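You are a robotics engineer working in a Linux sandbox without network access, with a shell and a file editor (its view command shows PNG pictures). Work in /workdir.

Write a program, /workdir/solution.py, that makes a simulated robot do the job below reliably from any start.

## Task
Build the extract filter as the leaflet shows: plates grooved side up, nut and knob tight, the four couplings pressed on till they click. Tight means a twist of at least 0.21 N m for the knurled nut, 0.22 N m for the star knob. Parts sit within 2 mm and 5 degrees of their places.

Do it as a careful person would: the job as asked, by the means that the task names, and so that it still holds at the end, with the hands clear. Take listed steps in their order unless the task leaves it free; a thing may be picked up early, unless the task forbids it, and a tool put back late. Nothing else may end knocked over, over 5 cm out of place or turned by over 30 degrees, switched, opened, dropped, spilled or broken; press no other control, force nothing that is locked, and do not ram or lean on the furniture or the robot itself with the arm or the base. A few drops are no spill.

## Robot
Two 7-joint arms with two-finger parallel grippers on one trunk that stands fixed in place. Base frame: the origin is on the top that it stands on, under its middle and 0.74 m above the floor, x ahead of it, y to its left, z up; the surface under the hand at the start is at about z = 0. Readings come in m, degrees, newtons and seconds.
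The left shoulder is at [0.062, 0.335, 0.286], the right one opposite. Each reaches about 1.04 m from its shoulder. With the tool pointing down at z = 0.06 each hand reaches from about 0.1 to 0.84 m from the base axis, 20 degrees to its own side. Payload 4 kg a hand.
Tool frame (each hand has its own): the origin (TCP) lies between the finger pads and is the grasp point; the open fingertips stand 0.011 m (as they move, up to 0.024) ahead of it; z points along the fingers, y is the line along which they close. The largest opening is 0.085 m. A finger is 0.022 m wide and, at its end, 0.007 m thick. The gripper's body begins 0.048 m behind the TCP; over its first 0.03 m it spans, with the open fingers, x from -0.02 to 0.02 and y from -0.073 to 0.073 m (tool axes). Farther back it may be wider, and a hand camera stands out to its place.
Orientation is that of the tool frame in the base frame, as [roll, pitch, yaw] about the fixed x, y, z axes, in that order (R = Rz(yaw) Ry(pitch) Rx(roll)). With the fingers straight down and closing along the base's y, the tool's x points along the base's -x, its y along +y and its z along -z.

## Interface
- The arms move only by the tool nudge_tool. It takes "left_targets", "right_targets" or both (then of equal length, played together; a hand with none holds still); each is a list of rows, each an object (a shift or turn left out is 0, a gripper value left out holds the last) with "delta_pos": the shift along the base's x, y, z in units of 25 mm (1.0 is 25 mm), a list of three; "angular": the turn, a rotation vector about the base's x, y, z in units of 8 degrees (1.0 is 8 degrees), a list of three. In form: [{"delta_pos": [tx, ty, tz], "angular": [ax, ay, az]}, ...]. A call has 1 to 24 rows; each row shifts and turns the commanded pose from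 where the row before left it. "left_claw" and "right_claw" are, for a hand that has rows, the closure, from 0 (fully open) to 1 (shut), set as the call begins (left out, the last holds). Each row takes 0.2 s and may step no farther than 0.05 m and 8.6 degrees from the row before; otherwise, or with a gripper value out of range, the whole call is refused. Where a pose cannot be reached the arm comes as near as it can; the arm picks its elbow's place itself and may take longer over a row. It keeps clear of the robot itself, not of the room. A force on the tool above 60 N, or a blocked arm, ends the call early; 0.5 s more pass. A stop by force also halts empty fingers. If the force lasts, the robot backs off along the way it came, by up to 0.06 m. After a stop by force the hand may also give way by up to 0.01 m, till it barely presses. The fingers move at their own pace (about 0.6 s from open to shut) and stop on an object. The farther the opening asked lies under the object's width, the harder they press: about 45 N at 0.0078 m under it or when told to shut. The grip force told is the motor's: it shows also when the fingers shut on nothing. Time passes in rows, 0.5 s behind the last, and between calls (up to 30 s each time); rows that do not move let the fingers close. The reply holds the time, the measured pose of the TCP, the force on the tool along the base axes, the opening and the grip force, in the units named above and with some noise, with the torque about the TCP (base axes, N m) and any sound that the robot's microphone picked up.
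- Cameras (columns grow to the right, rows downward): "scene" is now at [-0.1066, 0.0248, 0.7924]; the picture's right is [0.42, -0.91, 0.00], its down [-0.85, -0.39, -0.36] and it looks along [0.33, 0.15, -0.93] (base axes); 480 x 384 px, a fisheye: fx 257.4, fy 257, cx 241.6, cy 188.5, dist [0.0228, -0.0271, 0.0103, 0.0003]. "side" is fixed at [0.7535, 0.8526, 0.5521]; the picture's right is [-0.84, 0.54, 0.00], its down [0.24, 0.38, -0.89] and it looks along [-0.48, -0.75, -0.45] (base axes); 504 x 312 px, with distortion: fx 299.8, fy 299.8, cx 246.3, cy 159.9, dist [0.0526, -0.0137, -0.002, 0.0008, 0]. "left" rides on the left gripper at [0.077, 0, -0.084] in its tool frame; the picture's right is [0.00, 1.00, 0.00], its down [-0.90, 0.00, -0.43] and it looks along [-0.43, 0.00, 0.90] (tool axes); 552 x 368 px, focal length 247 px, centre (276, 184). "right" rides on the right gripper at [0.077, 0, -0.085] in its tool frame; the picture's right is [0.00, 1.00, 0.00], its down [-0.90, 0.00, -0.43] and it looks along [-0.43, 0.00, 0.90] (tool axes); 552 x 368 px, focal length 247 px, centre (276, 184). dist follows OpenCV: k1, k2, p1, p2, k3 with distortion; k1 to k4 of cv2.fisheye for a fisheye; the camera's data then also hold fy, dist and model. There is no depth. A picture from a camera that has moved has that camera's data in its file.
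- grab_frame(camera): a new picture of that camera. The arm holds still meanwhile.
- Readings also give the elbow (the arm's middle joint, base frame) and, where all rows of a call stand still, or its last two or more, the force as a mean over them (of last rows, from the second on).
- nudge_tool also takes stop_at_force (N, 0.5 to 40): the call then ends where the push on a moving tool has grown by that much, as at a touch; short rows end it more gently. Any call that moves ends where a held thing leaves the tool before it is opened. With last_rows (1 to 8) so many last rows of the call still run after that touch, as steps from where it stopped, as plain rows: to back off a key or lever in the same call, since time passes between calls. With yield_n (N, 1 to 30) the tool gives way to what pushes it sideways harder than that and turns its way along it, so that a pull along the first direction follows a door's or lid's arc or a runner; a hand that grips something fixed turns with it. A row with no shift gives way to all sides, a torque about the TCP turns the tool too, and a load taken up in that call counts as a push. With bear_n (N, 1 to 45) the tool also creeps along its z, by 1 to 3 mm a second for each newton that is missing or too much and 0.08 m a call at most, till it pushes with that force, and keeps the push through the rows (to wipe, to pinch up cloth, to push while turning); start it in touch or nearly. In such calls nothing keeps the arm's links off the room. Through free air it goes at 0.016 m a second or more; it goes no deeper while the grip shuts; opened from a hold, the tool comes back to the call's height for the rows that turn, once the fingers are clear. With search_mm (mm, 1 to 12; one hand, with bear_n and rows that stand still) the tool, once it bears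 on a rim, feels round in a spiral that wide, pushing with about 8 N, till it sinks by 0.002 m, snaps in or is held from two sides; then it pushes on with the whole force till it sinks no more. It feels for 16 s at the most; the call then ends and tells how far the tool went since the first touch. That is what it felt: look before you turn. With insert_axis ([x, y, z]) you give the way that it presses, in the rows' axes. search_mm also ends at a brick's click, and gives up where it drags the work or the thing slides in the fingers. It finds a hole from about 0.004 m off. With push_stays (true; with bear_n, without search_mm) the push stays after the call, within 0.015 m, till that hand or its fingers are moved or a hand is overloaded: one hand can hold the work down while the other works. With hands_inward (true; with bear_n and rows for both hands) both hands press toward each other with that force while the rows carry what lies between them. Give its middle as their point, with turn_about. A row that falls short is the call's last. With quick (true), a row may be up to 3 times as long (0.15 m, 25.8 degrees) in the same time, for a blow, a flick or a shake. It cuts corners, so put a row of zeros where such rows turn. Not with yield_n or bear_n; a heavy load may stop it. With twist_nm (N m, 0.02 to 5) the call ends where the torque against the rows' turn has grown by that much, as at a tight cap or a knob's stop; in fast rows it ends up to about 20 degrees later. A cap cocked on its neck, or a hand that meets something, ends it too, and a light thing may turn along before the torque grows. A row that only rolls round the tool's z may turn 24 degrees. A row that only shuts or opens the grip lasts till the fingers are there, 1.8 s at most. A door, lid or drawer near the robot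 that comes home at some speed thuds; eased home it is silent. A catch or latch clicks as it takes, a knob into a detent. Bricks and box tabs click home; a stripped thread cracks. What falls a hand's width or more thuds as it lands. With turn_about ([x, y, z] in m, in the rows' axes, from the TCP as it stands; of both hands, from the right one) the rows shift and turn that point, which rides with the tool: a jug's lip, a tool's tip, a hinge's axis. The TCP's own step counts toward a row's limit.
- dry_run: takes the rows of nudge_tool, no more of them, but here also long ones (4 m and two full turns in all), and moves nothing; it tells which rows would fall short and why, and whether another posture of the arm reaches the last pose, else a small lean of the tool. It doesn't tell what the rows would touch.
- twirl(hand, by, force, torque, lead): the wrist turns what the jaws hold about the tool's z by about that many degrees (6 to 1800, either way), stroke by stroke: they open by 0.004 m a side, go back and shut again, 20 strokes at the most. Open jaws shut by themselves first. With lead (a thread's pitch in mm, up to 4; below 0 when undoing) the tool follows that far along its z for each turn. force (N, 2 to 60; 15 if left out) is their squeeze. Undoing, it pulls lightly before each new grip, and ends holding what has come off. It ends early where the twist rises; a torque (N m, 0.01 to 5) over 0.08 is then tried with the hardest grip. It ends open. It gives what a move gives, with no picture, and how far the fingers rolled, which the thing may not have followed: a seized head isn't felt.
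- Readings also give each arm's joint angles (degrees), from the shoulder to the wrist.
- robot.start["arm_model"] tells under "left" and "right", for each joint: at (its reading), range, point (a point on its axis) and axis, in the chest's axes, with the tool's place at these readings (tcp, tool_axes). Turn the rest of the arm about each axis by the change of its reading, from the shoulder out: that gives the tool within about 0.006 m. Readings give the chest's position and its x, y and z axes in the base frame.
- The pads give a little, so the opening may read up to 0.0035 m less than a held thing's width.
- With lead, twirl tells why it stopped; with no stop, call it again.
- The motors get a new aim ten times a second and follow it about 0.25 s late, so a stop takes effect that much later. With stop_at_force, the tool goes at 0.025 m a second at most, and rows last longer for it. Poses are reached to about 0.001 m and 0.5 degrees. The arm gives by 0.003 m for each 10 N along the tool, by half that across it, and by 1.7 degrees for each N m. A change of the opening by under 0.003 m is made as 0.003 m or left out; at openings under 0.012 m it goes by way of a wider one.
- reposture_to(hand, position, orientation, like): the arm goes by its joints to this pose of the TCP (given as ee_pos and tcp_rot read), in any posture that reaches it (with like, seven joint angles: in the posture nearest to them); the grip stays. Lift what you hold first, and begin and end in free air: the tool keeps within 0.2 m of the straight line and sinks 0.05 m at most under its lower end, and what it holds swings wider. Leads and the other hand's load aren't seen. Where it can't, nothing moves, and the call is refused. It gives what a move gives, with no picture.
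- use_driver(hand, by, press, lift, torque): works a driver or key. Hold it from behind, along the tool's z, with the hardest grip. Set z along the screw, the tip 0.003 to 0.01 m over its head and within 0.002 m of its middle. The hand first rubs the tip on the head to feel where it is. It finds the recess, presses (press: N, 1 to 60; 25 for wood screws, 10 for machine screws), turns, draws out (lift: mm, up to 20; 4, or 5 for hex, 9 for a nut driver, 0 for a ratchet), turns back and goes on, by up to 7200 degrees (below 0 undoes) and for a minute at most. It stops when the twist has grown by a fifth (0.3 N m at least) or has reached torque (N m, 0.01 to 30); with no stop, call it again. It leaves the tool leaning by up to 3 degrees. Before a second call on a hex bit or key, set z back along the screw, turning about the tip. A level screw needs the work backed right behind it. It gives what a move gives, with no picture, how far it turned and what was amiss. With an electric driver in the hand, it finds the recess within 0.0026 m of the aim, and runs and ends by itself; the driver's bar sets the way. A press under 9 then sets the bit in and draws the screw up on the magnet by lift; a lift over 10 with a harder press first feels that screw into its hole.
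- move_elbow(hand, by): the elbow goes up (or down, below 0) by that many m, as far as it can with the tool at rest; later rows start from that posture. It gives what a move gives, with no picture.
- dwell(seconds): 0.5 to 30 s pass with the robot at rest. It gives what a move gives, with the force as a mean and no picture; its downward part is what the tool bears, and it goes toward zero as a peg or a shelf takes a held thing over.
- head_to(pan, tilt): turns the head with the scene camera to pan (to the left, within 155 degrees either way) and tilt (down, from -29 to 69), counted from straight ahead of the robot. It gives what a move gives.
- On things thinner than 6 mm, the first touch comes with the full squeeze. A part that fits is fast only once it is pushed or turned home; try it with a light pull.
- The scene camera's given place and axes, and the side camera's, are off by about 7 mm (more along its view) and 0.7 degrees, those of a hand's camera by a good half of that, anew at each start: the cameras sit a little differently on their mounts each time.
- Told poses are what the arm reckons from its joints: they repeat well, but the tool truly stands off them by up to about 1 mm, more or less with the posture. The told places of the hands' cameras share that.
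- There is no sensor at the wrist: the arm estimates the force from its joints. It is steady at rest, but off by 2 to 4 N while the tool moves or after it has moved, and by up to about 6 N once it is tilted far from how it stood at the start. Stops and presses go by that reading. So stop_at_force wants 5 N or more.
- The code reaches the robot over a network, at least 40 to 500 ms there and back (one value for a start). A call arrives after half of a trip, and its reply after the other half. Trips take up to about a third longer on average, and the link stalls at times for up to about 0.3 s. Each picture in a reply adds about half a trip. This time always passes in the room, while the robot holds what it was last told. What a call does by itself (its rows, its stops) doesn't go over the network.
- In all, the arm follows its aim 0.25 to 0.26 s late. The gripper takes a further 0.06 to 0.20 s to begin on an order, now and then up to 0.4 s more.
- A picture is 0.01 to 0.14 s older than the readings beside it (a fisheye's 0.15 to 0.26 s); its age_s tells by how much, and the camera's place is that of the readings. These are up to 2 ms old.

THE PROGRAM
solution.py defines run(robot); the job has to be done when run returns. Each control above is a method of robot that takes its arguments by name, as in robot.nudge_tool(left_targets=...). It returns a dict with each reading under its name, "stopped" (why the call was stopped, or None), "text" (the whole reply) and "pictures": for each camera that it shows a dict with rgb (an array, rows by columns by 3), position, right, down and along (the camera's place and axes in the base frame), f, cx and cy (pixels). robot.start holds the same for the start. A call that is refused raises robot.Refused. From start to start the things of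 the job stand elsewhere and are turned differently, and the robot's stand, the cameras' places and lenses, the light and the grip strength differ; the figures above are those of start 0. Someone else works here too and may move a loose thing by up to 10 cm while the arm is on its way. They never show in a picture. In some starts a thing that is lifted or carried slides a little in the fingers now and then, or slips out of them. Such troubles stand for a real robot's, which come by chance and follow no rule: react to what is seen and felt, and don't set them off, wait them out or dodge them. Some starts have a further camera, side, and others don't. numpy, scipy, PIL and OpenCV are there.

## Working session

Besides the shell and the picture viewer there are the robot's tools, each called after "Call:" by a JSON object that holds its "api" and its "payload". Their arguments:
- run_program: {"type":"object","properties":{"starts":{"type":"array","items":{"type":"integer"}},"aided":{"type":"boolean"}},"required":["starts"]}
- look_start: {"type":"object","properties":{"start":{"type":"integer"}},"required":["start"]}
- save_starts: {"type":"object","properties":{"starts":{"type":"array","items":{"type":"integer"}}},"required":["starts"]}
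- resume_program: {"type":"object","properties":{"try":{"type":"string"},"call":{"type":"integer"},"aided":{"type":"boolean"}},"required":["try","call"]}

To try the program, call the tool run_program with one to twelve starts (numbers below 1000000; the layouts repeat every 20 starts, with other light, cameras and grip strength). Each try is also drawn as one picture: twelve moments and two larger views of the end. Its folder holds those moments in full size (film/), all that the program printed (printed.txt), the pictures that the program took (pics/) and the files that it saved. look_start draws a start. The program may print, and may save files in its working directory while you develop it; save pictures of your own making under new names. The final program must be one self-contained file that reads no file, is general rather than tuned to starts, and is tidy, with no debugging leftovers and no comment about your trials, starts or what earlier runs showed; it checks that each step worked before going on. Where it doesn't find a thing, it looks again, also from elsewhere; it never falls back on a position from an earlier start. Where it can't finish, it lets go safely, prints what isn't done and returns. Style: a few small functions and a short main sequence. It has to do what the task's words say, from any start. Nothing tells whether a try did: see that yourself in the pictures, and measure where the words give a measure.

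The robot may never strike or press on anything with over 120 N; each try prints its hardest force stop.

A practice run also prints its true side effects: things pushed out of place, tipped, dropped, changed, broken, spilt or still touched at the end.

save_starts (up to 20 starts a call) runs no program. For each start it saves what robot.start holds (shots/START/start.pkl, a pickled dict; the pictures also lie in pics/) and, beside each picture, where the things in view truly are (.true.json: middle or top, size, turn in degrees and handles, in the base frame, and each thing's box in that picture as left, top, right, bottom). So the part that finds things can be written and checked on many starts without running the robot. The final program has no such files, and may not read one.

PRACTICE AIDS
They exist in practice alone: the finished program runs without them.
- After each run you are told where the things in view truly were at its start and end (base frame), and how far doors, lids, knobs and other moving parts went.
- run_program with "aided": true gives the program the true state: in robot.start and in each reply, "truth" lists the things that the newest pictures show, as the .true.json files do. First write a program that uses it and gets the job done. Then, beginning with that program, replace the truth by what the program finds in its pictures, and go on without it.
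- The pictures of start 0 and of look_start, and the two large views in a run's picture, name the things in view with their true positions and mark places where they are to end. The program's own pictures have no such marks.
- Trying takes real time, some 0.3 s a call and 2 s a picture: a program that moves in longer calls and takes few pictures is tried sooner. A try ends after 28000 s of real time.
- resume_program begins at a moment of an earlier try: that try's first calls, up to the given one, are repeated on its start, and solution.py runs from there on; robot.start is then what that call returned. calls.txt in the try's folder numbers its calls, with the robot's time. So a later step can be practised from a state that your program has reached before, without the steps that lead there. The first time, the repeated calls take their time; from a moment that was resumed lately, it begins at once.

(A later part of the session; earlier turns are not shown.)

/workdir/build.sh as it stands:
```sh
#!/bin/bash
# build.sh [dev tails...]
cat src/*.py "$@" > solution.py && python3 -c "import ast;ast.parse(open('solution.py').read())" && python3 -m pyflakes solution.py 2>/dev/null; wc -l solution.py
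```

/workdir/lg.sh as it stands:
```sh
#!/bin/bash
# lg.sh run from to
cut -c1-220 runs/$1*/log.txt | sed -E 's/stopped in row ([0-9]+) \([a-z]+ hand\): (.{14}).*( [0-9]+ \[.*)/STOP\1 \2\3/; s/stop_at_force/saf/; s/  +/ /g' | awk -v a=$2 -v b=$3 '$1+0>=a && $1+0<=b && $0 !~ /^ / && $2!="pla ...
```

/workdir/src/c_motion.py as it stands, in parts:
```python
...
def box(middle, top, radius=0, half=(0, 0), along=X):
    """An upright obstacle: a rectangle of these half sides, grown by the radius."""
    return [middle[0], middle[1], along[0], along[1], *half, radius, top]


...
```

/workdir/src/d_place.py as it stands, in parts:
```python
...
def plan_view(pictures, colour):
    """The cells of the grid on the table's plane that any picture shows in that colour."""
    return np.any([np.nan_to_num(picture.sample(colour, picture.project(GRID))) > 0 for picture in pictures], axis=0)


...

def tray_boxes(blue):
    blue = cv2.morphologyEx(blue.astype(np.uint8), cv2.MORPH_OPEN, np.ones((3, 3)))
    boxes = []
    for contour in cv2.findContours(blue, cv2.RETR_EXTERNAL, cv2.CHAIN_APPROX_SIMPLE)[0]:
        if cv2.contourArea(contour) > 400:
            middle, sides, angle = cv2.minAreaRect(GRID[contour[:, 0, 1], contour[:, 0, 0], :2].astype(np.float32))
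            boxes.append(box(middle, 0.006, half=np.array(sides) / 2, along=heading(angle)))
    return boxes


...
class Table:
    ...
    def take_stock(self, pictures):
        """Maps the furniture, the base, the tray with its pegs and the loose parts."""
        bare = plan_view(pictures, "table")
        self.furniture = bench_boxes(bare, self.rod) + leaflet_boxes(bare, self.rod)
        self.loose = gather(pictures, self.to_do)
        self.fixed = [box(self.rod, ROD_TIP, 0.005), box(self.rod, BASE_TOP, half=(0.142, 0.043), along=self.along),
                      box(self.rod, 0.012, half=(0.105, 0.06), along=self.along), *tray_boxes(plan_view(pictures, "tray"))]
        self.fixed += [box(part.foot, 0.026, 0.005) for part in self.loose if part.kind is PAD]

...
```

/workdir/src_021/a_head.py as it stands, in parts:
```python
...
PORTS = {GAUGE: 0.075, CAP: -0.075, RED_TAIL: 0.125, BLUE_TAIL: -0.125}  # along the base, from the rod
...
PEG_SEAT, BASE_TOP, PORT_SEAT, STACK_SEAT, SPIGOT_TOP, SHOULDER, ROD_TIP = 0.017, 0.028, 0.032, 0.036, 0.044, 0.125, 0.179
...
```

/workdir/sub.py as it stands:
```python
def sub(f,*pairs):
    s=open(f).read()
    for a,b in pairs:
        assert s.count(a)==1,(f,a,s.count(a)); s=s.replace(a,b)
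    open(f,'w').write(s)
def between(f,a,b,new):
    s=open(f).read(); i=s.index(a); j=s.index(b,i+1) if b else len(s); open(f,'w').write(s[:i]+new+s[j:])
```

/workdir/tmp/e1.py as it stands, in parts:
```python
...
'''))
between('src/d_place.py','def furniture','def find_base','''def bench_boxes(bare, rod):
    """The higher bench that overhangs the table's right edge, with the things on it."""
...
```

View /workdir/tmp/m.png

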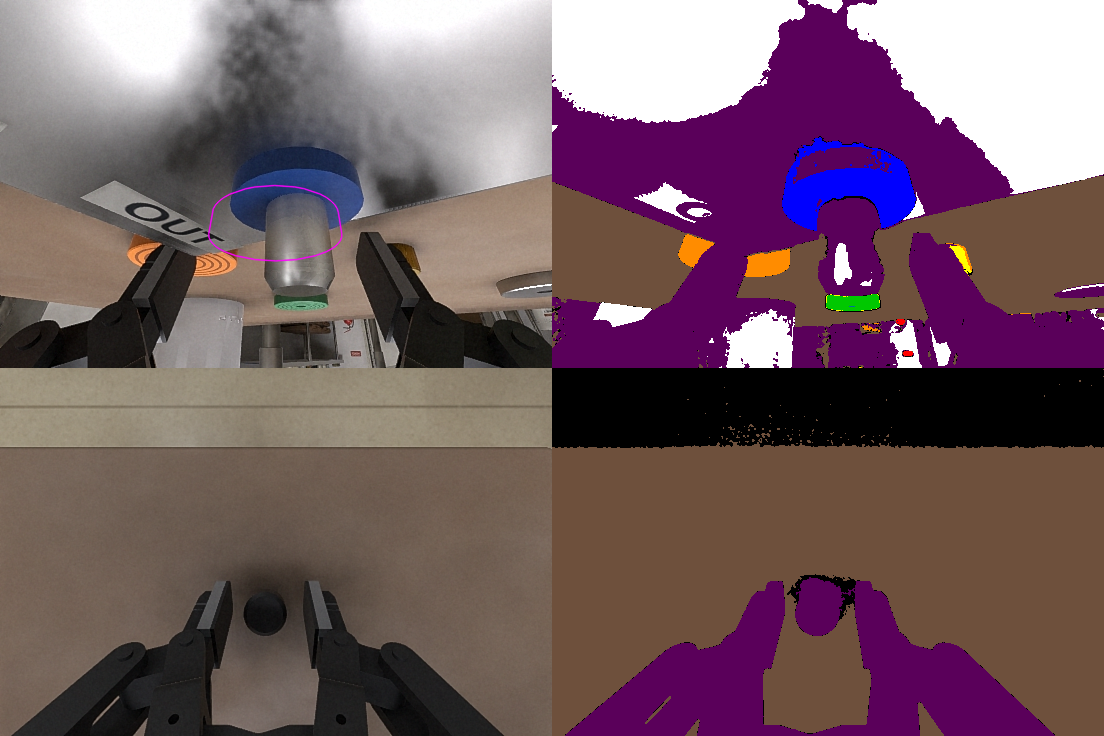

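```bash
cd /workdir; cat > tmp/e4.py <<'E'
import sys; sys.path.insert(0,'.')
from sub import sub, between
sub('src/d_place.py',
('''        self.fixed = [box(self.rod, ROD_TIP, 0.005), box(self.rod, BASE_TOP, half=(0.142, 0.043), along=self.along),
                      box(self.rod, 0.012, half=(0.105, 0.06), along=self.along), *tray_boxes(plan_view(pictures, "tray"))]
''','''        self.fixed = base_boxes(self.rod, self.along) + tray_boxes(plan_view(pictures, "tray"))
'''),
('''def tray_boxes(blue):''','''def base_boxes(rod, along):
    """The block, the rod, the spigots and the feet."""
    return ([box(rod, BASE_TOP, half=(0.142, 0.043), along=along), box(rod, ROD_TIP, 0.005)]
            + [box(rod + port * along, SPIGOT_TOP, 0.005) for port in PORTS.values()]
            + [box(rod + foot * along, 0.012, half=(0.013, 0.06), along=along) for foot in (-0.093, 0.093)])


def tray_boxes(blue):'''))
E
python3 tmp/e4.py; cat >> dev/log.py <<'E'
_persist = persist
def persist(table, step, *a):
    ok = _persist(table, step, *a)
    if not ok: print('SKIPPED', a[0].name if a else step.__name__)
    return ok or bool(a)
E
./build.sh dev/log.py; python3 tmp/pl.py 021 7 2 | cut -c1-250
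```

```text
1063 solution.py
7 rod [0.2892 0.0098] 90.0 edge-rod -0.564 leaflet [ 0.49  -0.015] 0 19 disc 1.00 cap 1.00
    plat:l6(70/50) plat:l6(-30/50) plat:l4(70/50) knob:r-23(-220/0)**l30(-220/-40)@[ 0.02 -0.1 ] tail:l6(-110/-30) top 20 -90/0 top 40 90/0 2
2 rod [0.2907 0.0101] 89.9 edge-rod -0.564 leaflet [ 0.485  -0.0575] 0 19 disc 1.00 cap 1.00
    plat:r4(-70/50) plat:r1(-260/50)**l31(-210/-15)@[ 0.2  -0.03] pad:r6(-60/50) tail:l-38(40/-30)**l31(-140/-15)@[0.57 0.23] top 20 -90/0 tail:l-70(-29/-40)**r29(-209/-35)@[0.13 0.22] top 22 90/0 2
```

Call:
{"api": "run_program", "payload": {"starts": [30,31,32,33,34,35,36,37,38,39,24,27]}}

```text
start 30: the program ran to its end; ended at 2091 s after 740 calls; force stops 0; side effects: none; picture: runs/022_start30/film.png
truly, at the start (base frame, m): outlet plate middle [0.147, 0.141, 0.005], turned -35.0 degrees; filter pad middle [0.235, 0.513, 0.019], turned -90.0 degrees; inlet plate middle [0.096, -0.094, 0.005], turned -170.0 degrees; filter pad middle [0.235, 0.425, 0.019], turned -90.0 degrees; outlet plate middle [0.411, -0.106, 0.005], turned 95.0 degrees; filter pad middle [0.235, 0.337, 0.019], turned -90.0 degrees; inlet plate middle [0.383, -0.013, 0.005], turned -71.0 degrees; filter pad middle [0.315, 0.469, 0.019], turned -90.0 degrees; outlet plate middle [0.161, -0.233, 0.005], turned 9.0 degrees; filter pad middle [0.315, 0.381, 0.019], turned -90.0 degrees; pressure disc middle [0.42, -0.269, 0.005], turned 54.0 degrees; filter bell middle [0.182, 0.036, 0.068], turned 112.0 degrees; sealing washer middle [0.287, -0.124, 0.004], turned -98.0 degrees; knurled nut middle [0.387, 0.079, 0.007], turned -20.0 degrees; star knob middle [0.231, -0.094, 0.013], turned -5.0 degrees;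 inlet tail middle [0.456, 0.574, 0.011], turned -127.0 degrees
truly, at the end (base frame, m): outlet plate middle [0.29, 0.11, 0.069], turned -75.0 degrees; filter pad middle [0.29, 0.11, 0.09], turned 136.0 degrees; inlet plate middle [0.29, 0.11, 0.055], turned -110.0 degrees; filter pad middle [0.29, 0.11, 0.076], turned -60.0 degrees; outlet plate middle [0.29, 0.11, 0.041], turned 70.0 degrees; filter pad middle [0.29, 0.11, 0.048], turned -90.0 degrees; inlet plate middle [0.29, 0.111, 0.083], turned 42.0 degrees; filter pad middle [0.29, 0.11, 0.104], turned 150.0 degrees; outlet plate middle [0.29, 0.11, 0.097], turned 40.0 degrees; filter pad middle [0.29, 0.11, 0.062], turned -60.0 degrees; pressure disc middle [0.29, 0.11, 0.111], turned -67.0 degrees; filter bell middle [0.29, 0.111, 0.096], turned 102.0 degrees; sealing washer middle [0.29, 0.11, 0.167], turned 52.0 degrees; knurled nut middle [0.29, 0.11, 0.123], turned -171.0 degrees; star knob middle [0.29, 0.11, 0.184], turned -54.0 degrees; inlet tail middle [0.29, 0.235, 0.056], turned -35.0 degrees
479 Setback: the red tail is not in the fingers
525 Setback: the left arm found no way to its place
597 Setback: the left hand did not reach its place
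636 Setback: the left arm found no way to its place
659 Setback: the left hand did not reach its place
687 Setback: the blue tail is out of reach
709 Setback: the left hand did not reach its place
737 Setback: the blue tail is out of reach
737 SKIPPED blue tail

start 31: the program ran to its end; ended at 1583 s after 605 calls; force stops 0; side effects: none; picture: runs/022_start31/film.png
truly, at the start (base frame, m): outlet plate middle [0.2, -0.473, 0.005], turned 57.0 degrees; filter pad middle [0.288, 0.411, 0.019], turned -102.0 degrees; inlet plate middle [0.374, -0.006, 0.005], turned -100.0 degrees; filter pad middle [0.269, 0.325, 0.019], turned -102.0 degrees; outlet plate middle [0.515, -0.263, 0.005], turned 56.0 degrees; filter pad middle [0.25, 0.239, 0.019], turned -102.0 degrees; inlet plate middle [0.386, -0.41, 0.005], turned 170.0 degrees; filter pad middle [0.356, 0.352, 0.019], turned -102.0 degrees; outlet plate middle [0.158, -0.341, 0.005], turned 64.0 degrees; filter pad middle [0.338, 0.266, 0.019], turned -102.0 degrees; pressure disc middle [0.298, -0.203, 0.005], turned 143.0 degrees; filter bell middle [0.159, -0.015, 0.068], turned -66.0 degrees; sealing washer middle [0.323, -0.306, 0.004], turned 119.0 degrees; knurled nut middle [0.397, -0.234, 0.007], turned 98.0 degrees; star knob middle [0.111, -0.239, 0.013], turned 43.0 degrees; inlet tail middle [0.56, 0.427, 0.011], turned -12.0 degrees
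truly, at the end (base frame, m): outlet plate middle [0.291, 0.01, 0.097], turned 16.0 degrees; filter pad middle [0.291, 0.01, 0.104], turned -63.0 degrees; inlet plate middle [0.291, 0.01, 0.083], turned 2.0 degrees; filter pad middle [0.291, 0.01, 0.076], turned -83.0 degrees; outlet plate middle [0.291, 0.01, 0.041], turned -113.0 degrees; filter pad middle [0.29, 0.01, 0.048], turned -101.0 degrees; inlet plate middle [0.291, 0.01, 0.055], turned 120.0 degrees; filter pad middle [0.29, 0.01, 0.09], turned -64.0 degrees; outlet plate middle [0.291, 0.01, 0.069], turned 64.0 degrees; filter pad middle [0.29, 0.01, 0.062], turned -69.0 degrees; pressure disc middle [0.29, 0.01, 0.111], turned 101.0 degrees; filter bell middle [0.29, 0.01, 0.096], turned 75.0 degrees; sealing washer middle [0.29, 0.011, 0.167], turned -120.0 degrees; knurled nut middle [0.29, 0.01, 0.123], turned -63.0 degrees; star knob middle [0.29, 0.01, 0.184], turned -161.0 degrees; inlet tail middle [0.29, 0.135, 0.056], turned 30.0 degrees

start 32: the program ran to its end; ended at 1769 s after 680 calls; force stops 0; side effects: none; picture: runs/022_start32/film.png
truly, at the start (base frame, m): outlet plate middle [0.438, -0.584, 0.005], turned -130.0 degrees; filter pad middle [0.197, 0.312, 0.019], turned -94.0 degrees; inlet plate middle [0.176, -0.375, 0.005], turned -89.0 degrees; filter pad middle [0.191, 0.224, 0.019], turned -94.0 degrees; outlet plate middle [0.023, -0.195, 0.005], turned -52.0 degrees; filter pad middle [0.186, 0.136, 0.019], turned -94.0 degrees; inlet plate middle [0.403, -0.136, 0.005], turned 154.0 degrees; filter pad middle [0.274, 0.263, 0.019], turned -94.0 degrees; outlet plate middle [0.328, -0.497, 0.005], turned -96.0 degrees; filter pad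 middle [0.268, 0.175, 0.019], turned -94.0 degrees; pressure disc middle [0.326, -0.274, 0.005], turned 12.0 degrees; filter bell middle [0.411, -0.4, 0.068], turned -15.0 degrees; sealing washer middle [0.507, -0.347, 0.004], turned 15.0 degrees; knurled nut middle [0.133, -0.492, 0.007], turned -162.0 degrees; star knob middle [0.538, -0.541, 0.013], turned 38.0 degrees; inlet tail middle [0.412, -0.043, 0.011], turned -101.0 degrees
truly, at the end (base frame, m): outlet plate middle [0.29, -0.09, 0.069], turned -64.0 degrees; filter pad middle [0.29, -0.09, 0.104], turned 35.0 degrees; inlet plate middle [0.29, -0.09, 0.083], turned -100.0 degrees; filter pad middle [0.29, -0.09, 0.076], turned 28.0 degrees; outlet plate middle [0.291, -0.09, 0.041], turned 156.0 degrees; filter pad middle [0.29, -0.089, 0.048], turned 30.0 degrees; inlet plate middle [0.291, -0.09, 0.055], turned 103.0 degrees; filter pad middle [0.29, -0.09, 0.09], turned 35.0 degrees; outlet plate middle [0.29, -0.09, 0.097], turned 175.0 degrees; filter pad middle [0.29, -0.09, 0.062], turned 35.0 degrees; pressure disc middle [0.29, -0.09, 0.111], turned -138.0 degrees; filter bell middle [0.29, -0.091, 0.096], turned -114.0 degrees; knurled nut middle [0.29, -0.09, 0.123], turned -51.0 degrees; star knob middle [0.29, -0.09, 0.184], turned -17.0 degrees; inlet tail middle [0.291, 0.037, 0.061], turned 109.0 degrees; pressure gauge middle [0.29, -0.015, 0.053], turned -119.0 degrees
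534 Setback: the red tail did not click
559 Setback: no red tail is to be seen
575 Setback: no red tail is to be seen
599 Setback: no red tail is to be seen
618 Setback: no red tail is to be seen
642 Setback: no red tail is to be seen
642 SKIPPED red tail

start 33: the program ran to its end; ended at 1737 s after 629 calls; force stops 0; side effects: none; picture: runs/022_start33/film.png
truly, at the start (base frame, m): outlet plate middle [0.094, 0.076, 0.005], turned -36.0 degrees; filter pad middle [0.202, 0.604, 0.019], turned -88.0 degrees; inlet plate middle [0.263, -0.286, 0.005], turned 142.0 degrees; filter pad middle [0.205, 0.517, 0.019], turned -88.0 degrees; outlet plate middle [0.131, -0.051, 0.005], turned -27.0 degrees; filter pad middle [0.208, 0.429, 0.019], turned -88.0 degrees; inlet plate middle [0.232, -0.062, 0.005], turned 13.0 degrees; filter pad middle [0.284, 0.563, 0.019], turned -88.0 degrees; outlet plate middle [0.354, -0.161, 0.005], turned -47.0 degrees; filter pad middle [0.287, 0.475, 0.019], turned -88.0 degrees; pressure disc middle [0.183, -0.149, 0.005], turned 2.0 degrees; filter bell middle [0.351, -0.036, 0.068], turned -124.0 degrees; sealing washer middle [0.388, 0.057, 0.004], turned -65.0 degrees; knurled nut middle [0.54, -0.126, 0.007], turned 12.0 degrees; star knob middle [0.472, -0.231, 0.013], turned 81.0 degrees; inlet tail middle [0.272, 0.345, 0.011], turned -83.0 degrees
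truly, at the end (base frame, m): outlet plate middle [0.24, 0.159, 0.041], turned -66.0 degrees; filter pad middle [0.24, 0.16, 0.076], turned -127.0 degrees; inlet plate middle [0.241, 0.16, 0.083], turned 1.0 degrees; filter pad middle [0.24, 0.159, 0.104], turned -127.0 degrees; outlet plate middle [0.24, 0.16, 0.097], turned -108.0 degrees; filter pad middle [0.24, 0.159, 0.048], turned -46.0 degrees; inlet plate middle [0.241, 0.16, 0.055], turned -117.0 degrees; filter pad middle [0.24, 0.159, 0.09], turned -177.0 degrees; outlet plate middle [0.24, 0.16, 0.069], turned -27.0 degrees; filter pad middle [0.24, 0.16, 0.062], turned -37.0 degrees; pressure disc middle [0.239, 0.16, 0.111], turned -87.0 degrees; filter bell middle [0.24, 0.161, 0.096], turned -123.0 degrees; sealing washer middle [0.24, 0.16, 0.167], turned 76.0 degrees; knurled nut middle [0.24, 0.16, 0.123], turned -180.0 degrees; star knob middle [0.24, 0.16, 0.184], turned -27.0 degrees; inlet tail middle [0.24, 0.285, 0.056], turned 55.0 degrees
107 Setback: the left arm found no way to its place
523 Setback: the left hand did not reach its place

start 34: the program ran to its end; ended at 1759 s after 701 calls; force stops 0; side effects: none; picture: runs/022_start34/film.png
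truly, at the start (base frame, m): outlet plate middle [0.331, -0.047, 0.005], turned 150.0 degrees; filter pad middle [0.167, 0.371, 0.019], turned -87.0 degrees; inlet plate middle [0.188, -0.468, 0.005], turned -152.0 degrees; filter pad middle [0.171, 0.283, 0.019], turned -87.0 degrees; outlet plate middle [0.066, -0.205, 0.005], turned 159.0 degrees; filter pad middle [0.176, 0.195, 0.019], turned -87.0 degrees; inlet plate middle [0.352, -0.324, 0.005], turned -19.0 degrees; filter pad middle [0.249, 0.331, 0.019], turned -87.0 degrees; outlet plate middle [0.26, -0.328, 0.005], turned -121.0 degrees; filter pad middle [0.254, 0.243, 0.019], turned -87.0 degrees; pressure disc middle [0.302, -0.432, 0.005], turned -97.0 degrees; filter bell middle [0.246, -0.227, 0.068], turned 79.0 degrees; knurled nut middle [0.236, -0.564, 0.007], turned 0.0 degrees; star knob middle [0.351, -0.519, 0.013], turned -83.0 degrees; inlet tail middle [0.171, -0.093, 0.011], turned -132.0 degrees; pressure gauge middle [0.464, 0.343, 0.021], turned 135.0 degrees
truly, at the end (base frame, m): outlet plate middle [0.24, -0.041, 0.041], turned 112.0 degrees; filter pad middle [0.24, -0.04, 0.104], turned -66.0 degrees; inlet plate middle [0.24, -0.04, 0.083], turned 158.0 degrees; filter pad middle [0.24, -0.039, 0.076], turned -86.0 degrees; outlet plate middle [0.241, -0.04, 0.069], turned 148.0 degrees; filter pad middle [0.24, -0.04, 0.048], turned -86.0 degrees; inlet plate middle [0.241, -0.04, 0.055], turned -91.0 degrees; filter pad middle [0.241, -0.04, 0.09], turned -66.0 degrees; outlet plate middle [0.24, -0.039, 0.097], turned 20.0 degrees; filter pad middle [0.24, -0.04, 0.062], turned -79.0 degrees; pressure disc middle [0.24, -0.041, 0.111], turned -147.0 degrees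; filter bell middle [0.24, -0.04, 0.096], turned -77.0 degrees; knurled nut middle [0.24, -0.04, 0.123], turned -48.0 degrees; star knob middle [0.24, -0.04, 0.184], turned 128.0 degrees; inlet tail middle [0.171, -0.093, 0.011], turned -132.0 degrees; pressure gauge middle [0.24, 0.035, 0.053], turned 90.0 degrees
242 Setback: the left hand did not reach its place
276 Setback: the hand did not get down to the green plate
562 Setback: the right hand did not reach its place
589 Setback: no red tail is to be seen
605 Setback: the red tail is out of reach
629 Setback: no red tail is to be seen
645 Setback: the red tail is out of reach
669 Setback: no red tail is to be seen
669 SKIPPED red tail

start 35: the program ran to its end; ended at 1829 s after 689 calls; force stops 0; side effects: none; picture: runs/022_start35/film.png
truly, at the start (base frame, m): outlet plate middle [0.222, -0.502, 0.005], turned -160.0 degrees; filter pad middle [0.33, 0.325, 0.019], turned -106.0 degrees; inlet plate middle [0.276, -0.322, 0.005], turned -170.0 degrees; filter pad middle [0.306, 0.24, 0.019], turned -106.0 degrees; outlet plate middle [0.57, -0.399, 0.005], turned 56.0 degrees; filter pad middle [0.281, 0.156, 0.019], turned -106.0 degrees; inlet plate middle [0.47, -0.531, 0.005], turned 76.0 degrees; filter pad middle [0.395, 0.26, 0.019], turned -106.0 degrees; outlet plate middle [0.131, -0.192, 0.005], turned 8.0 degrees; filter pad middle [0.37, 0.176, 0.019], turned -106.0 degrees; pressure disc middle [0.41, -0.423, 0.005], turned -63.0 degrees; filter bell middle [0.39, -0.291, 0.068], turned -115.0 degrees; sealing washer middle [0.192, -0.299, 0.004], turned -41.0 degrees; knurled nut middle [0.274, -0.406, 0.007], turned 108.0 degrees; star knob middle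 [0.255, -0.591, 0.013], turned -172.0 degrees; inlet tail middle [0.356, -0.097, 0.011], turned -64.0 degrees
truly, at the end (base frame, m): outlet plate middle [0.291, -0.09, 0.097], turned 159.0 degrees; filter pad middle [0.29, -0.09, 0.104], turned -75.0 degrees; inlet plate middle [0.291, -0.09, 0.083], turned -90.0 degrees; filter pad middle [0.29, -0.09, 0.076], turned -95.0 degrees; outlet plate middle [0.29, -0.091, 0.069], turned 154.0 degrees; filter pad middle [0.29, -0.09, 0.062], turned -105.0 degrees; inlet plate middle [0.29, -0.091, 0.055], turned 25.0 degrees; filter pad middle [0.29, -0.09, 0.09], turned -6.0 degrees; outlet plate middle [0.291, -0.09, 0.041], turned 29.0 degrees; filter pad middle [0.29, -0.09, 0.048], turned -125.0 degrees; pressure disc middle [0.29, -0.09, 0.111], turned 66.0 degrees; filter bell middle [0.29, -0.09, 0.096], turned 164.0 degrees; sealing washer middle [0.291, -0.09, 0.167], turned -60.0 degrees; knurled nut middle [0.29, -0.09, 0.122], turned -16.0 degrees; star knob middle [0.29, -0.09, 0.184], turned 137.0 degrees; inlet tail middle [0.356, -0.097, 0.011], turned -64.0 degrees
483 Setback: the left arm found no way to its place
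542 Setback: the hand did not get down to the red tail
566 Setback: the hand did not get down to the red tail
592 Setback: the red tail is out of reach
608 Setback: the red tail is out of reach
632 Setback: the red tail is out of reach
652 Setback: the right hand did not reach its place
652 SKIPPED red tail

start 36: the program ran to its end; ended at 461 s after 273 calls; force stops 0; side effects: none; picture: runs/022_start36/film.png
truly, at the start (base frame, m): outlet plate middle [0.112, 0.127, 0.005], turned 3.0 degrees; filter pad middle [0.222, 0.544, 0.019], turned -103.0 degrees; inlet plate middle [0.263, -0.213, 0.005], turned -23.0 degrees; filter pad middle [0.203, 0.458, 0.019], turned -103.0 degrees; outlet plate middle [0.611, -0.2, 0.005], turned -82.0 degrees; filter pad middle [0.184, 0.372, 0.019], turned -103.0 degrees; inlet plate middle [0.42, -0.395, 0.005], turned 143.0 degrees; filter pad middle [0.291, 0.483, 0.019], turned -103.0 degrees; outlet plate middle [0.503, -0.169, 0.005], turned 84.0 degrees; filter pad middle [0.271, 0.398, 0.019], turned -103.0 degrees; pressure disc middle [0.405, -0.277, 0.005], turned 178.0 degrees; filter bell middle [0.406, 0.082, 0.068], turned -12.0 degrees; sealing washer middle [0.256, -0.375, 0.004], turned 90.0 degrees; knurled nut middle [0.212, -0.066, 0.007], turned -72.0 degrees; star knob middle [0.37, -0.162, 0.013], turned 36.0 degrees; inlet tail middle [0.218, 0.179, 0.011], turned -14.0 degrees
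truly, at the end (base frame, m): outlet plate middle [0.112, 0.127, 0.005], turned 3.0 degrees; filter pad middle [0.222, 0.544, 0.019], turned -103.0 degrees; inlet plate middle [0.263, -0.213, 0.005], turned -23.0 degrees; filter pad middle [0.203, 0.458, 0.019], turned -103.0 degrees; outlet plate middle [0.611, -0.2, 0.005], turned -82.0 degrees; filter pad middle [0.184, 0.372, 0.019], turned -103.0 degrees; inlet plate middle [0.42, -0.395, 0.005], turned 143.0 degrees; filter pad middle [0.291, 0.483, 0.019], turned -103.0 degrees; outlet plate middle [0.503, -0.169, 0.005], turned 84.0 degrees; filter pad middle [0.271, 0.398, 0.019], turned -103.0 degrees; pressure disc middle [0.405, -0.277, 0.005], turned 178.0 degrees; filter bell middle [0.406, 0.082, 0.068], turned -12.0 degrees; sealing washer middle [0.256, -0.375, 0.004], turned 90.0 degrees; knurled nut middle [0.212, -0.066, 0.007], turned -72.0 degrees; star knob middle [0.37, -0.162, 0.013], turned 36.0 degrees; inlet tail middle [0.218, 0.179, 0.011], turned -14.0 degrees
24 Setback: the right arm found no way to its place
73 Setback: the right arm found no way to its place
122 Setback: the right arm found no way to its place
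171 Setback: the right arm found no way to its place
220 Setback: the right arm found no way to its place
269 Setback: the right arm found no way to its place
269 SKIPPED get_bearings
273 Not fitted: green plate, filter pad, orange plate, filter pad, green plate, filter pad, orange plate, filter pad, green plate, filter pad, pressure disc, knurled nut, bell, sealing washer, star knob, gauge, drain cap, red tail, blue tail

start 37: the program ran to its end; ended at 1891 s after 642 calls; force stops 0; side effects: none; picture: runs/022_start37/film.png
truly, at the start (base frame, m): outlet plate middle [0.199, -0.11, 0.005], turned -76.0 degrees; filter pad middle [0.235, 0.313, 0.019], turned -90.0 degrees; inlet plate middle [0.463, -0.366, 0.005], turned -84.0 degrees; filter pad middle [0.235, 0.225, 0.019], turned -90.0 degrees; outlet plate middle [0.207, -0.383, 0.005], turned -117.0 degrees; filter pad middle [0.235, 0.137, 0.019], turned -90.0 degrees; inlet plate middle [0.351, -0.57, 0.005], turned -101.0 degrees; filter pad middle [0.315, 0.269, 0.019], turned -90.0 degrees; outlet plate middle [0.489, -0.466, 0.005], turned 23.0 degrees; filter pad middle [0.315, 0.181, 0.019], turned -90.0 degrees; pressure disc middle [0.167, -0.493, 0.005], turned -119.0 degrees; filter bell middle [0.412, -0.278, 0.068], turned -87.0 degrees; sealing washer middle [0.385, -0.145, 0.004], turned -151.0 degrees; knurled nut middle [0.233, -0.306, 0.007], turned 137.0 degrees; star knob middle [0.303, -0.485, 0.013], turned 111.0 degrees; inlet tail middle [0.408, 0.282, 0.011], turned -160.0 degrees
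truly, at the end (base frame, m): outlet plate middle [0.291, -0.09, 0.097], turned 169.0 degrees; filter pad middle [0.29, -0.09, 0.104], turned 49.0 degrees; inlet plate middle [0.29, -0.09, 0.055], turned 94.0 degrees; filter pad middle [0.29, -0.09, 0.076], turned 32.0 degrees; outlet plate middle [0.29, -0.09, 0.041], turned -146.0 degrees; filter pad middle [0.29, -0.09, 0.048], turned 30.0 degrees; inlet plate middle [0.29, -0.09, 0.083], turned -22.0 degrees; filter pad middle [0.29, -0.09, 0.09], turned 50.0 degrees; outlet plate middle [0.29, -0.089, 0.069], turned -55.0 degrees; filter pad middle [0.291, -0.09, 0.062], turned 35.0 degrees; pressure disc middle [0.29, -0.09, 0.111], turned -158.0 degrees; filter bell middle [0.29, -0.09, 0.096], turned 150.0 degrees; sealing washer middle [0.29, -0.09, 0.167], turned -179.0 degrees; knurled nut middle [0.29, -0.09, 0.123], turned -135.0 degrees; star knob middle [0.29, -0.09, 0.184], turned -20.0 degrees; inlet tail middle [0.29, 0.035, 0.056], turned 110.0 degrees
155 Setback: the right arm found no way to its place
423 Setback: the bell did not go down to its place

start 38: the program ran to its end; ended at 1896 s after 867 calls; force stops 0; side effects: none; picture: runs/022_start38/film.png
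truly, at the start (base frame, m): outlet plate middle [0.219, -0.318, 0.005], turned 148.0 degrees; inlet plate middle [0.154, 0.057, 0.005], turned 68.0 degrees; filter pad middle [0.182, 0.405, 0.019], turned -94.0 degrees; outlet plate middle [0.028, -0.222, 0.005], turned -125.0 degrees; filter pad middle [0.175, 0.317, 0.019], turned -94.0 degrees; inlet plate middle [0.251, -0.152, 0.005], turned -179.0 degrees; filter pad middle [0.265, 0.443, 0.019], turned -94.0 degrees; outlet plate middle [0.117, -0.141, 0.005], turned 81.0 degrees; filter pad middle [0.258, 0.355, 0.019], turned -94.0 degrees; pressure disc middle [0.412, -0.264, 0.005], turned 172.0 degrees; filter bell middle [0.349, -0.033, 0.068], turned -9.0 degrees; sealing washer middle [0.473, -0.218, 0.004], turned -5.0 degrees; knurled nut middle [0.098, -0.441, 0.007], turned 154.0 degrees; star knob middle [0.324, -0.281, 0.013], turned -142.0 degrees; inlet tail middle [0.371, 0.448, 0.011], turned 39.0 degrees; pressure gauge middle [0.487, 0.415, 0.021], turned 149.0 degrees
truly, at the end (base frame, m): outlet plate middle [0.24, 0.06, 0.097], turned 138.0 degrees; filter pad middle [0.24, 0.06, 0.104], turned 136.0 degrees; inlet plate middle [0.24, 0.06, 0.083], turned 98.0 degrees; filter pad middle [0.241, 0.06, 0.09], turned -33.0 degrees; outlet plate middle [0.24, 0.06, 0.069], turned 105.0 degrees; filter pad middle [0.24, 0.061, 0.048], turned -56.0 degrees; inlet plate middle [0.241, 0.06, 0.055], turned -85.0 degrees; filter pad middle [0.24, 0.06, 0.062], turned 157.0 degrees; outlet plate middle [0.24, 0.061, 0.041], turned 122.0 degrees; filter pad middle [0.24, 0.06, 0.076], turned 37.0 degrees; pressure disc middle [0.241, 0.06, 0.111], turned 31.0 degrees; filter bell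 middle [0.24, 0.06, 0.096], turned 141.0 degrees; knurled nut middle [0.24, 0.06, 0.122], turned -138.0 degrees; star knob middle [0.324, -0.281, 0.013], turned -142.0 degrees; inlet tail middle [0.241, 0.185, 0.056], turned 79.0 degrees; pressure gauge middle [0.24, 0.135, 0.053], turned 99.0 degrees
109 Setback: the left arm found no way to its place
142 Setback: the left arm found no way to its place
508 Setback: the left arm found no way to its place
541 Setback: the left arm found no way to its place
566 Setback: the left arm found no way to its place
599 Setback: the left arm found no way to its place
624 Setback: the left arm found no way to its place
657 Setback: the left arm found no way to its place
657 SKIPPED star knob
692 Setback: the left arm found no way to its place
698 Setback: the left arm found no way to its place
704 Setback: the left arm found no way to its place
710 Setback: the left arm found no way to its place
716 Setback: the left arm found no way to its place
722 Setback: the left arm found no way to its place
722 SKIPPED drain cap
723 Setback: the drain cap is not in the fingers
804 Setback: the blue tail is not in the fingers

start 39: the program ran to its end; ended at 1498 s after 565 calls; force stops 0; side effects: none; picture: runs/022_start39/film.png
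truly, at the start (base frame, m): outlet plate middle [0.189, -0.199, 0.005], turned 171.0 degrees; filter pad middle [0.234, 0.376, 0.019], turned -89.0 degrees; inlet plate middle [0.4, -0.125, 0.005], turned 108.0 degrees; filter pad middle [0.235, 0.288, 0.019], turned -89.0 degrees; outlet plate middle [0.308, -0.397, 0.005], turned -141.0 degrees; filter pad middle [0.236, 0.2, 0.019], turned -89.0 degrees; inlet plate middle [0.443, -0.399, 0.005], turned 51.0 degrees; filter pad middle [0.314, 0.333, 0.019], turned -89.0 degrees; outlet plate middle [0.136, -0.072, 0.005], turned 92.0 degrees; filter pad middle [0.315, 0.245, 0.019], turned -89.0 degrees; pressure disc middle [0.539, -0.362, 0.005], turned -22.0 degrees; filter bell middle [0.351, -0.241, 0.068], turned -166.0 degrees; sealing washer middle [0.388, -0.324, 0.004], turned 29.0 degrees; knurled nut middle [0.421, -0.005, 0.007], turned 161.0 degrees; star knob middle [0.126, -0.418, 0.013], turned -139.0 degrees; inlet tail middle [0.065, 0.141, 0.011], turned -32.0 degrees
truly, at the end (base frame, m): outlet plate middle [0.291, 0.01, 0.069], turned -179.0 degrees; filter pad middle [0.29, 0.01, 0.104], turned -78.0 degrees; inlet plate middle [0.289, 0.01, 0.055], turned -17.0 degrees; filter pad middle [0.29, 0.01, 0.076], turned -101.0 degrees; outlet plate middle [0.29, 0.011, 0.097], turned 112.0 degrees; filter pad middle [0.29, 0.01, 0.048], turned -84.0 degrees; inlet plate middle [0.291, 0.01, 0.083], turned -79.0 degrees; filter pad middle [0.29, 0.01, 0.09], turned -48.0 degrees; outlet plate middle [0.29, 0.01, 0.041], turned 132.0 degrees; filter pad middle [0.29, 0.01, 0.062], turned -47.0 degrees; filter bell middle [0.29, 0.01, 0.096], turned -136.0 degrees; sealing washer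 middle [0.29, 0.01, 0.167], turned -121.0 degrees; knurled nut middle [0.29, 0.01, 0.123], turned 80.0 degrees; star knob middle [0.29, 0.01, 0.184], turned -122.0 degrees; inlet tail middle [0.291, 0.135, 0.057], turned 39.0 degrees; pressure gauge middle [0.29, 0.085, 0.053], turned -45.0 degrees

start 24: the program ran to its end; ended at 1923 s after 727 calls; force stops 0; side effects: none; picture: runs/022_start24/film.png
truly, at the start (base frame, m): outlet plate middle [0.201, 0.095, 0.005], turned -82.0 degrees; filter pad middle [0.309, 0.559, 0.019], turned -97.0 degrees; inlet plate middle [0.39, 0.065, 0.005], turned -127.0 degrees; filter pad middle [0.299, 0.471, 0.019], turned -97.0 degrees; outlet plate middle [0.117, 0.039, 0.005], turned 75.0 degrees; filter pad middle [0.289, 0.384, 0.019], turned -97.0 degrees; inlet plate middle [0.294, -0.085, 0.005], turned -85.0 degrees; filter pad middle [0.383, 0.506, 0.019], turned -97.0 degrees; outlet plate middle [0.391, -0.073, 0.005], turned -8.0 degrees; filter pad middle [0.373, 0.419, 0.019], turned -97.0 degrees; pressure disc middle [0.078, -0.164, 0.005], turned -136.0 degrees; filter bell middle [0.574, -0.292, 0.068], turned 62.0 degrees; sealing washer middle [0.365, -0.424, 0.004], turned 130.0 degrees; knurled nut middle [0.39, -0.182, 0.007], turned 117.0 degrees; star knob middle [0.461, -0.219, 0.013], turned 92.0 degrees; inlet tail middle [0.12, 0.245, 0.011], turned 177.0 degrees
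truly, at the end (base frame, m): outlet plate middle [0.289, 0.11, 0.097], turned 157.0 degrees; filter pad middle [0.29, 0.11, 0.062], turned 45.0 degrees; inlet plate middle [0.291, 0.11, 0.055], turned -77.0 degrees; filter pad middle [0.29, 0.109, 0.104], turned 1.0 degrees; outlet plate middle [0.291, 0.11, 0.069], turned 55.0 degrees; filter pad middle [0.29, 0.11, 0.076], turned -45.0 degrees; inlet plate middle [0.29, 0.11, 0.083], turned -85.0 degrees; filter pad middle [0.29, 0.11, 0.048], turned 55.0 degrees; outlet plate middle [0.29, 0.11, 0.041], turned 12.0 degrees; filter pad middle [0.289, 0.11, 0.09], turned -148.0 degrees; pressure disc middle [0.29, 0.11, 0.111], turned 114.0 degrees; filter bell middle [0.29, 0.11, 0.096], turned 123.0 degrees; knurled nut middle [0.29, 0.11, 0.123], turned 118.0 degrees; star knob middle [0.29, 0.11, 0.184], turned 116.0 degrees; inlet tail middle [0.291, 0.234, 0.06], turned 82.0 degrees; pressure gauge middle [0.29, 0.185, 0.053], turned 36.0 degrees
352 Setback: the knurled nut has moved
578 Setback: the red tail did not click
596 Setback: no red tail is to be seen
620 Setback: the red tail is out of reach
636 Setback: no red tail is to be seen
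660 Setback: the red tail is out of reach
676 Setback: no red tail is to be seen
676 SKIPPED red tail

start 27: the program ran to its end; ended at 1510 s after 565 calls; force stops 0; side effects: none; picture: runs/022_start27/film.png
truly, at the start (base frame, m): outlet plate middle [0.166, -0.026, 0.005], turned 137.0 degrees; filter pad middle [0.227, 0.376, 0.019], turned -64.0 degrees; inlet plate middle [0.131, -0.152, 0.005], turned -103.0 degrees; filter pad middle [0.265, 0.297, 0.019], turned -64.0 degrees; outlet plate middle [0.215, -0.348, 0.005], turned 32.0 degrees; filter pad middle [0.303, 0.218, 0.019], turned -64.0 degrees; inlet plate middle [0.476, -0.363, 0.005], turned -104.0 degrees; filter pad middle [0.318, 0.371, 0.019], turned -64.0 degrees; outlet plate middle [0.184, -0.502, 0.005], turned 9.0 degrees; filter pad middle [0.356, 0.292, 0.019], turned -64.0 degrees; pressure disc middle [0.313, -0.215, 0.005], turned 156.0 degrees; filter bell middle [0.35, -0.338, 0.068], turned -96.0 degrees; sealing washer middle [0.362, 0.003, 0.004], turned 128.0 degrees; knurled nut middle [0.45, -0.074, 0.007], turned 86.0 degrees; star knob middle [0.016, -0.104, 0.013], turned 39.0 degrees; inlet tail middle [0.433, 0.009, 0.011], turned 69.0 degrees
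truly, at the end (base frame, m): outlet plate middle [0.29, 0.01, 0.041], turned 166.0 degrees; filter pad middle [0.29, 0.01, 0.104], turned -44.0 degrees; inlet plate middle [0.29, 0.01, 0.055], turned -63.0 degrees; filter pad middle [0.289, 0.01, 0.076], turned -43.0 degrees; outlet plate middle [0.29, 0.01, 0.069], turned -19.0 degrees; filter pad middle [0.29, 0.01, 0.048], turned 86.0 degrees; inlet plate middle [0.29, 0.01, 0.083], turned 147.0 degrees; filter pad middle [0.29, 0.01, 0.09], turned -34.0 degrees; outlet plate middle [0.29, 0.01, 0.097], turned -41.0 degrees; filter pad middle [0.29, 0.011, 0.062], turned -34.0 degrees; pressure disc middle [0.291, 0.01, 0.111], turned 116.0 degrees; filter bell middle [0.29, 0.01, 0.096], turned -35.0 degrees; sealing washer middle [0.29, 0.01, 0.167], turned -169.0 degrees; knurled nut middle [0.29, 0.01, 0.123], turned -62.0 degrees; star knob middle [0.29, 0.01, 0.184], turned 140.0 degrees; inlet tail middle [0.29, 0.135, 0.056], turned 27.0 degrees
```

```bash
cd /workdir
show(){ ./lg.sh 022_start$1 $2 $3 | grep -v ' taking ' | sed -E 's/F \[[^]]*\] //' | cut -c1-150; echo; }; show 36 21 25; show 38 105 109; show 38 504 508; show 33 103 107;  show 37 151 155; show 35 479 483; show 30 521 525; grep -h -A1 -i refus runs/022_start36/calls.txt | head -5
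```

```text
21 play r 40.1 [0.3106 0.118 0.3141] yaw -224 tilt 37 op 0.0852 0.1 4 []
22 play r 40.9 [0.3107 0.1178 0.3182] yaw -224 tilt 37 op 0.0852 0.2 1 []
24 play r 41.7 [0.3092 0.1173 0.3205] yaw -225 tilt 38 op 0.0852 0.0 4 []
24 !!! Setback: the right arm found no way to its place
25 play l 43.2 [0.3403 0.5604 0.3993] yaw 89 tilt 12 op 0.0852 0.1 1 ['left_claw']

105 play l 214.2 [ 0.4255 -0.0241 0.314 ] yaw 11 tilt 40 op 0.0768 0.1 34 []
106 play l 215.5 [ 0.3491 -0.0841 0.3136] yaw 1 tilt 44 op 0.0768 0.1 5 []
107 play l 216.4 [ 0.3492 -0.0837 0.3182] yaw 1 tilt 44 op 0.0768 0.0 1 []
109 play l 217.4 [ 0.3444 -0.0876 0.321 ] yaw 1 tilt 45 op 0.0768 0.1 3 []
109 !!! Setback: the left arm found no way to its place

504 play l 1202.1 [ 0.4411 -0.1812 0.3274] yaw -148 tilt 0 op 0.0552 0.0 45 []
505 play l 1203.2 [ 0.423 -0.1961 0.3265] yaw -145 tilt 0 op 0.0552 0.0 4 []
506 play l 1204.1 [ 0.4224 -0.196 0.3276] yaw -145 tilt 0 op 0.0552 0.1 1 []
508 play l 1205.2 [ 0.42 -0.1974 0.3287] yaw -144 tilt 0 op 0.0552 0.1 4 []
508 !!! Setback: the left arm found no way to its place

103 play l 232.6 [ 0.3188 -0.0039 0.2739] yaw -116 tilt 32 op 0.0764 0.0 51 []
104 play l 234.5 [ 0.2488 -0.0555 0.2722] yaw -102 tilt 46 op 0.0764 0.0 4 []
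105 play l 235.4 [ 0.2493 -0.055 0.2743] yaw -102 tilt 46 op 0.0764 0.0 2 []
107 play l 236.7 [ 0.2479 -0.0559 0.2779] yaw -103 tilt 46 op 0.0764 0.0 2 []
107 !!! Setback: the left arm found no way to its place

151 play r 352.1 [ 0.4989 -0.3747 0.2721] yaw 34 tilt 50 op 0.076 0.0 14 []
152 play r 353.2 [ 0.4995 -0.3829 0.273 ] yaw 33 tilt 49 op 0.076 0.1 2 []
153 play r 354.3 [ 0.5003 -0.3826 0.2769] yaw 33 tilt 49 op 0.076 0.1 2 []
155 play r 355.8 [ 0.4999 -0.3857 0.2806] yaw 33 tilt 49 op 0.076 0.1 3 []
155 !!! Setback: the right arm found no way to its place

479 play l 1410.8 [ 0.3983 -0.1171 0.3318] yaw 14 tilt 39 op 0.0219 43.8 foot [ 0.3915 -0.1195 0.298 ] 13 []
480 play l 1411.9 [ 0.3762 -0.1261 0.3319] yaw 9 tilt 39 op 0.0219 43.5 foot [ 0.3694 -0.1282 0.2981] 3 []
481 play l 1412.9 [ 0.3766 -0.1261 0.3316] yaw 10 tilt 39 op 0.0219 43.9 foot [ 0.3698 -0.1282 0.2978] 1 []
483 play l 1414.3 [ 0.3718 -0.1277 0.3346] yaw 9 tilt 39 op 0.0219 43.6 foot [ 0.3649 -0.1299 0.3009] 3 []
483 !!! Setback: the left arm found no way to its place

521 play l 1581.7 [0.5382 0.2179 0.2896] yaw -238 tilt -35 op 0.0213 41.5 foot [0.5431 0.2077 0.2739] 46 []
522 play l 1585.1 [ 0.406 -0.062 0.2877] yaw 79 tilt -38 op 0.0213 41.0 foot [ 0.404 -0.0723 0.2714] 10 []
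523 play l 1586.3 [ 0.4062 -0.0621 0.2922] yaw 79 tilt -38 op 0.0213 40.8 foot [ 0.4042 -0.0724 0.2759] 1 []
525 play l 1588.0 [ 0.4043 -0.0657 0.2941] yaw 78 tilt -37 op 0.0213 41.3 foot [ 0.4021 -0.0761 0.2779] 3 []
525 !!! Setback: the left arm found no way to its place
```

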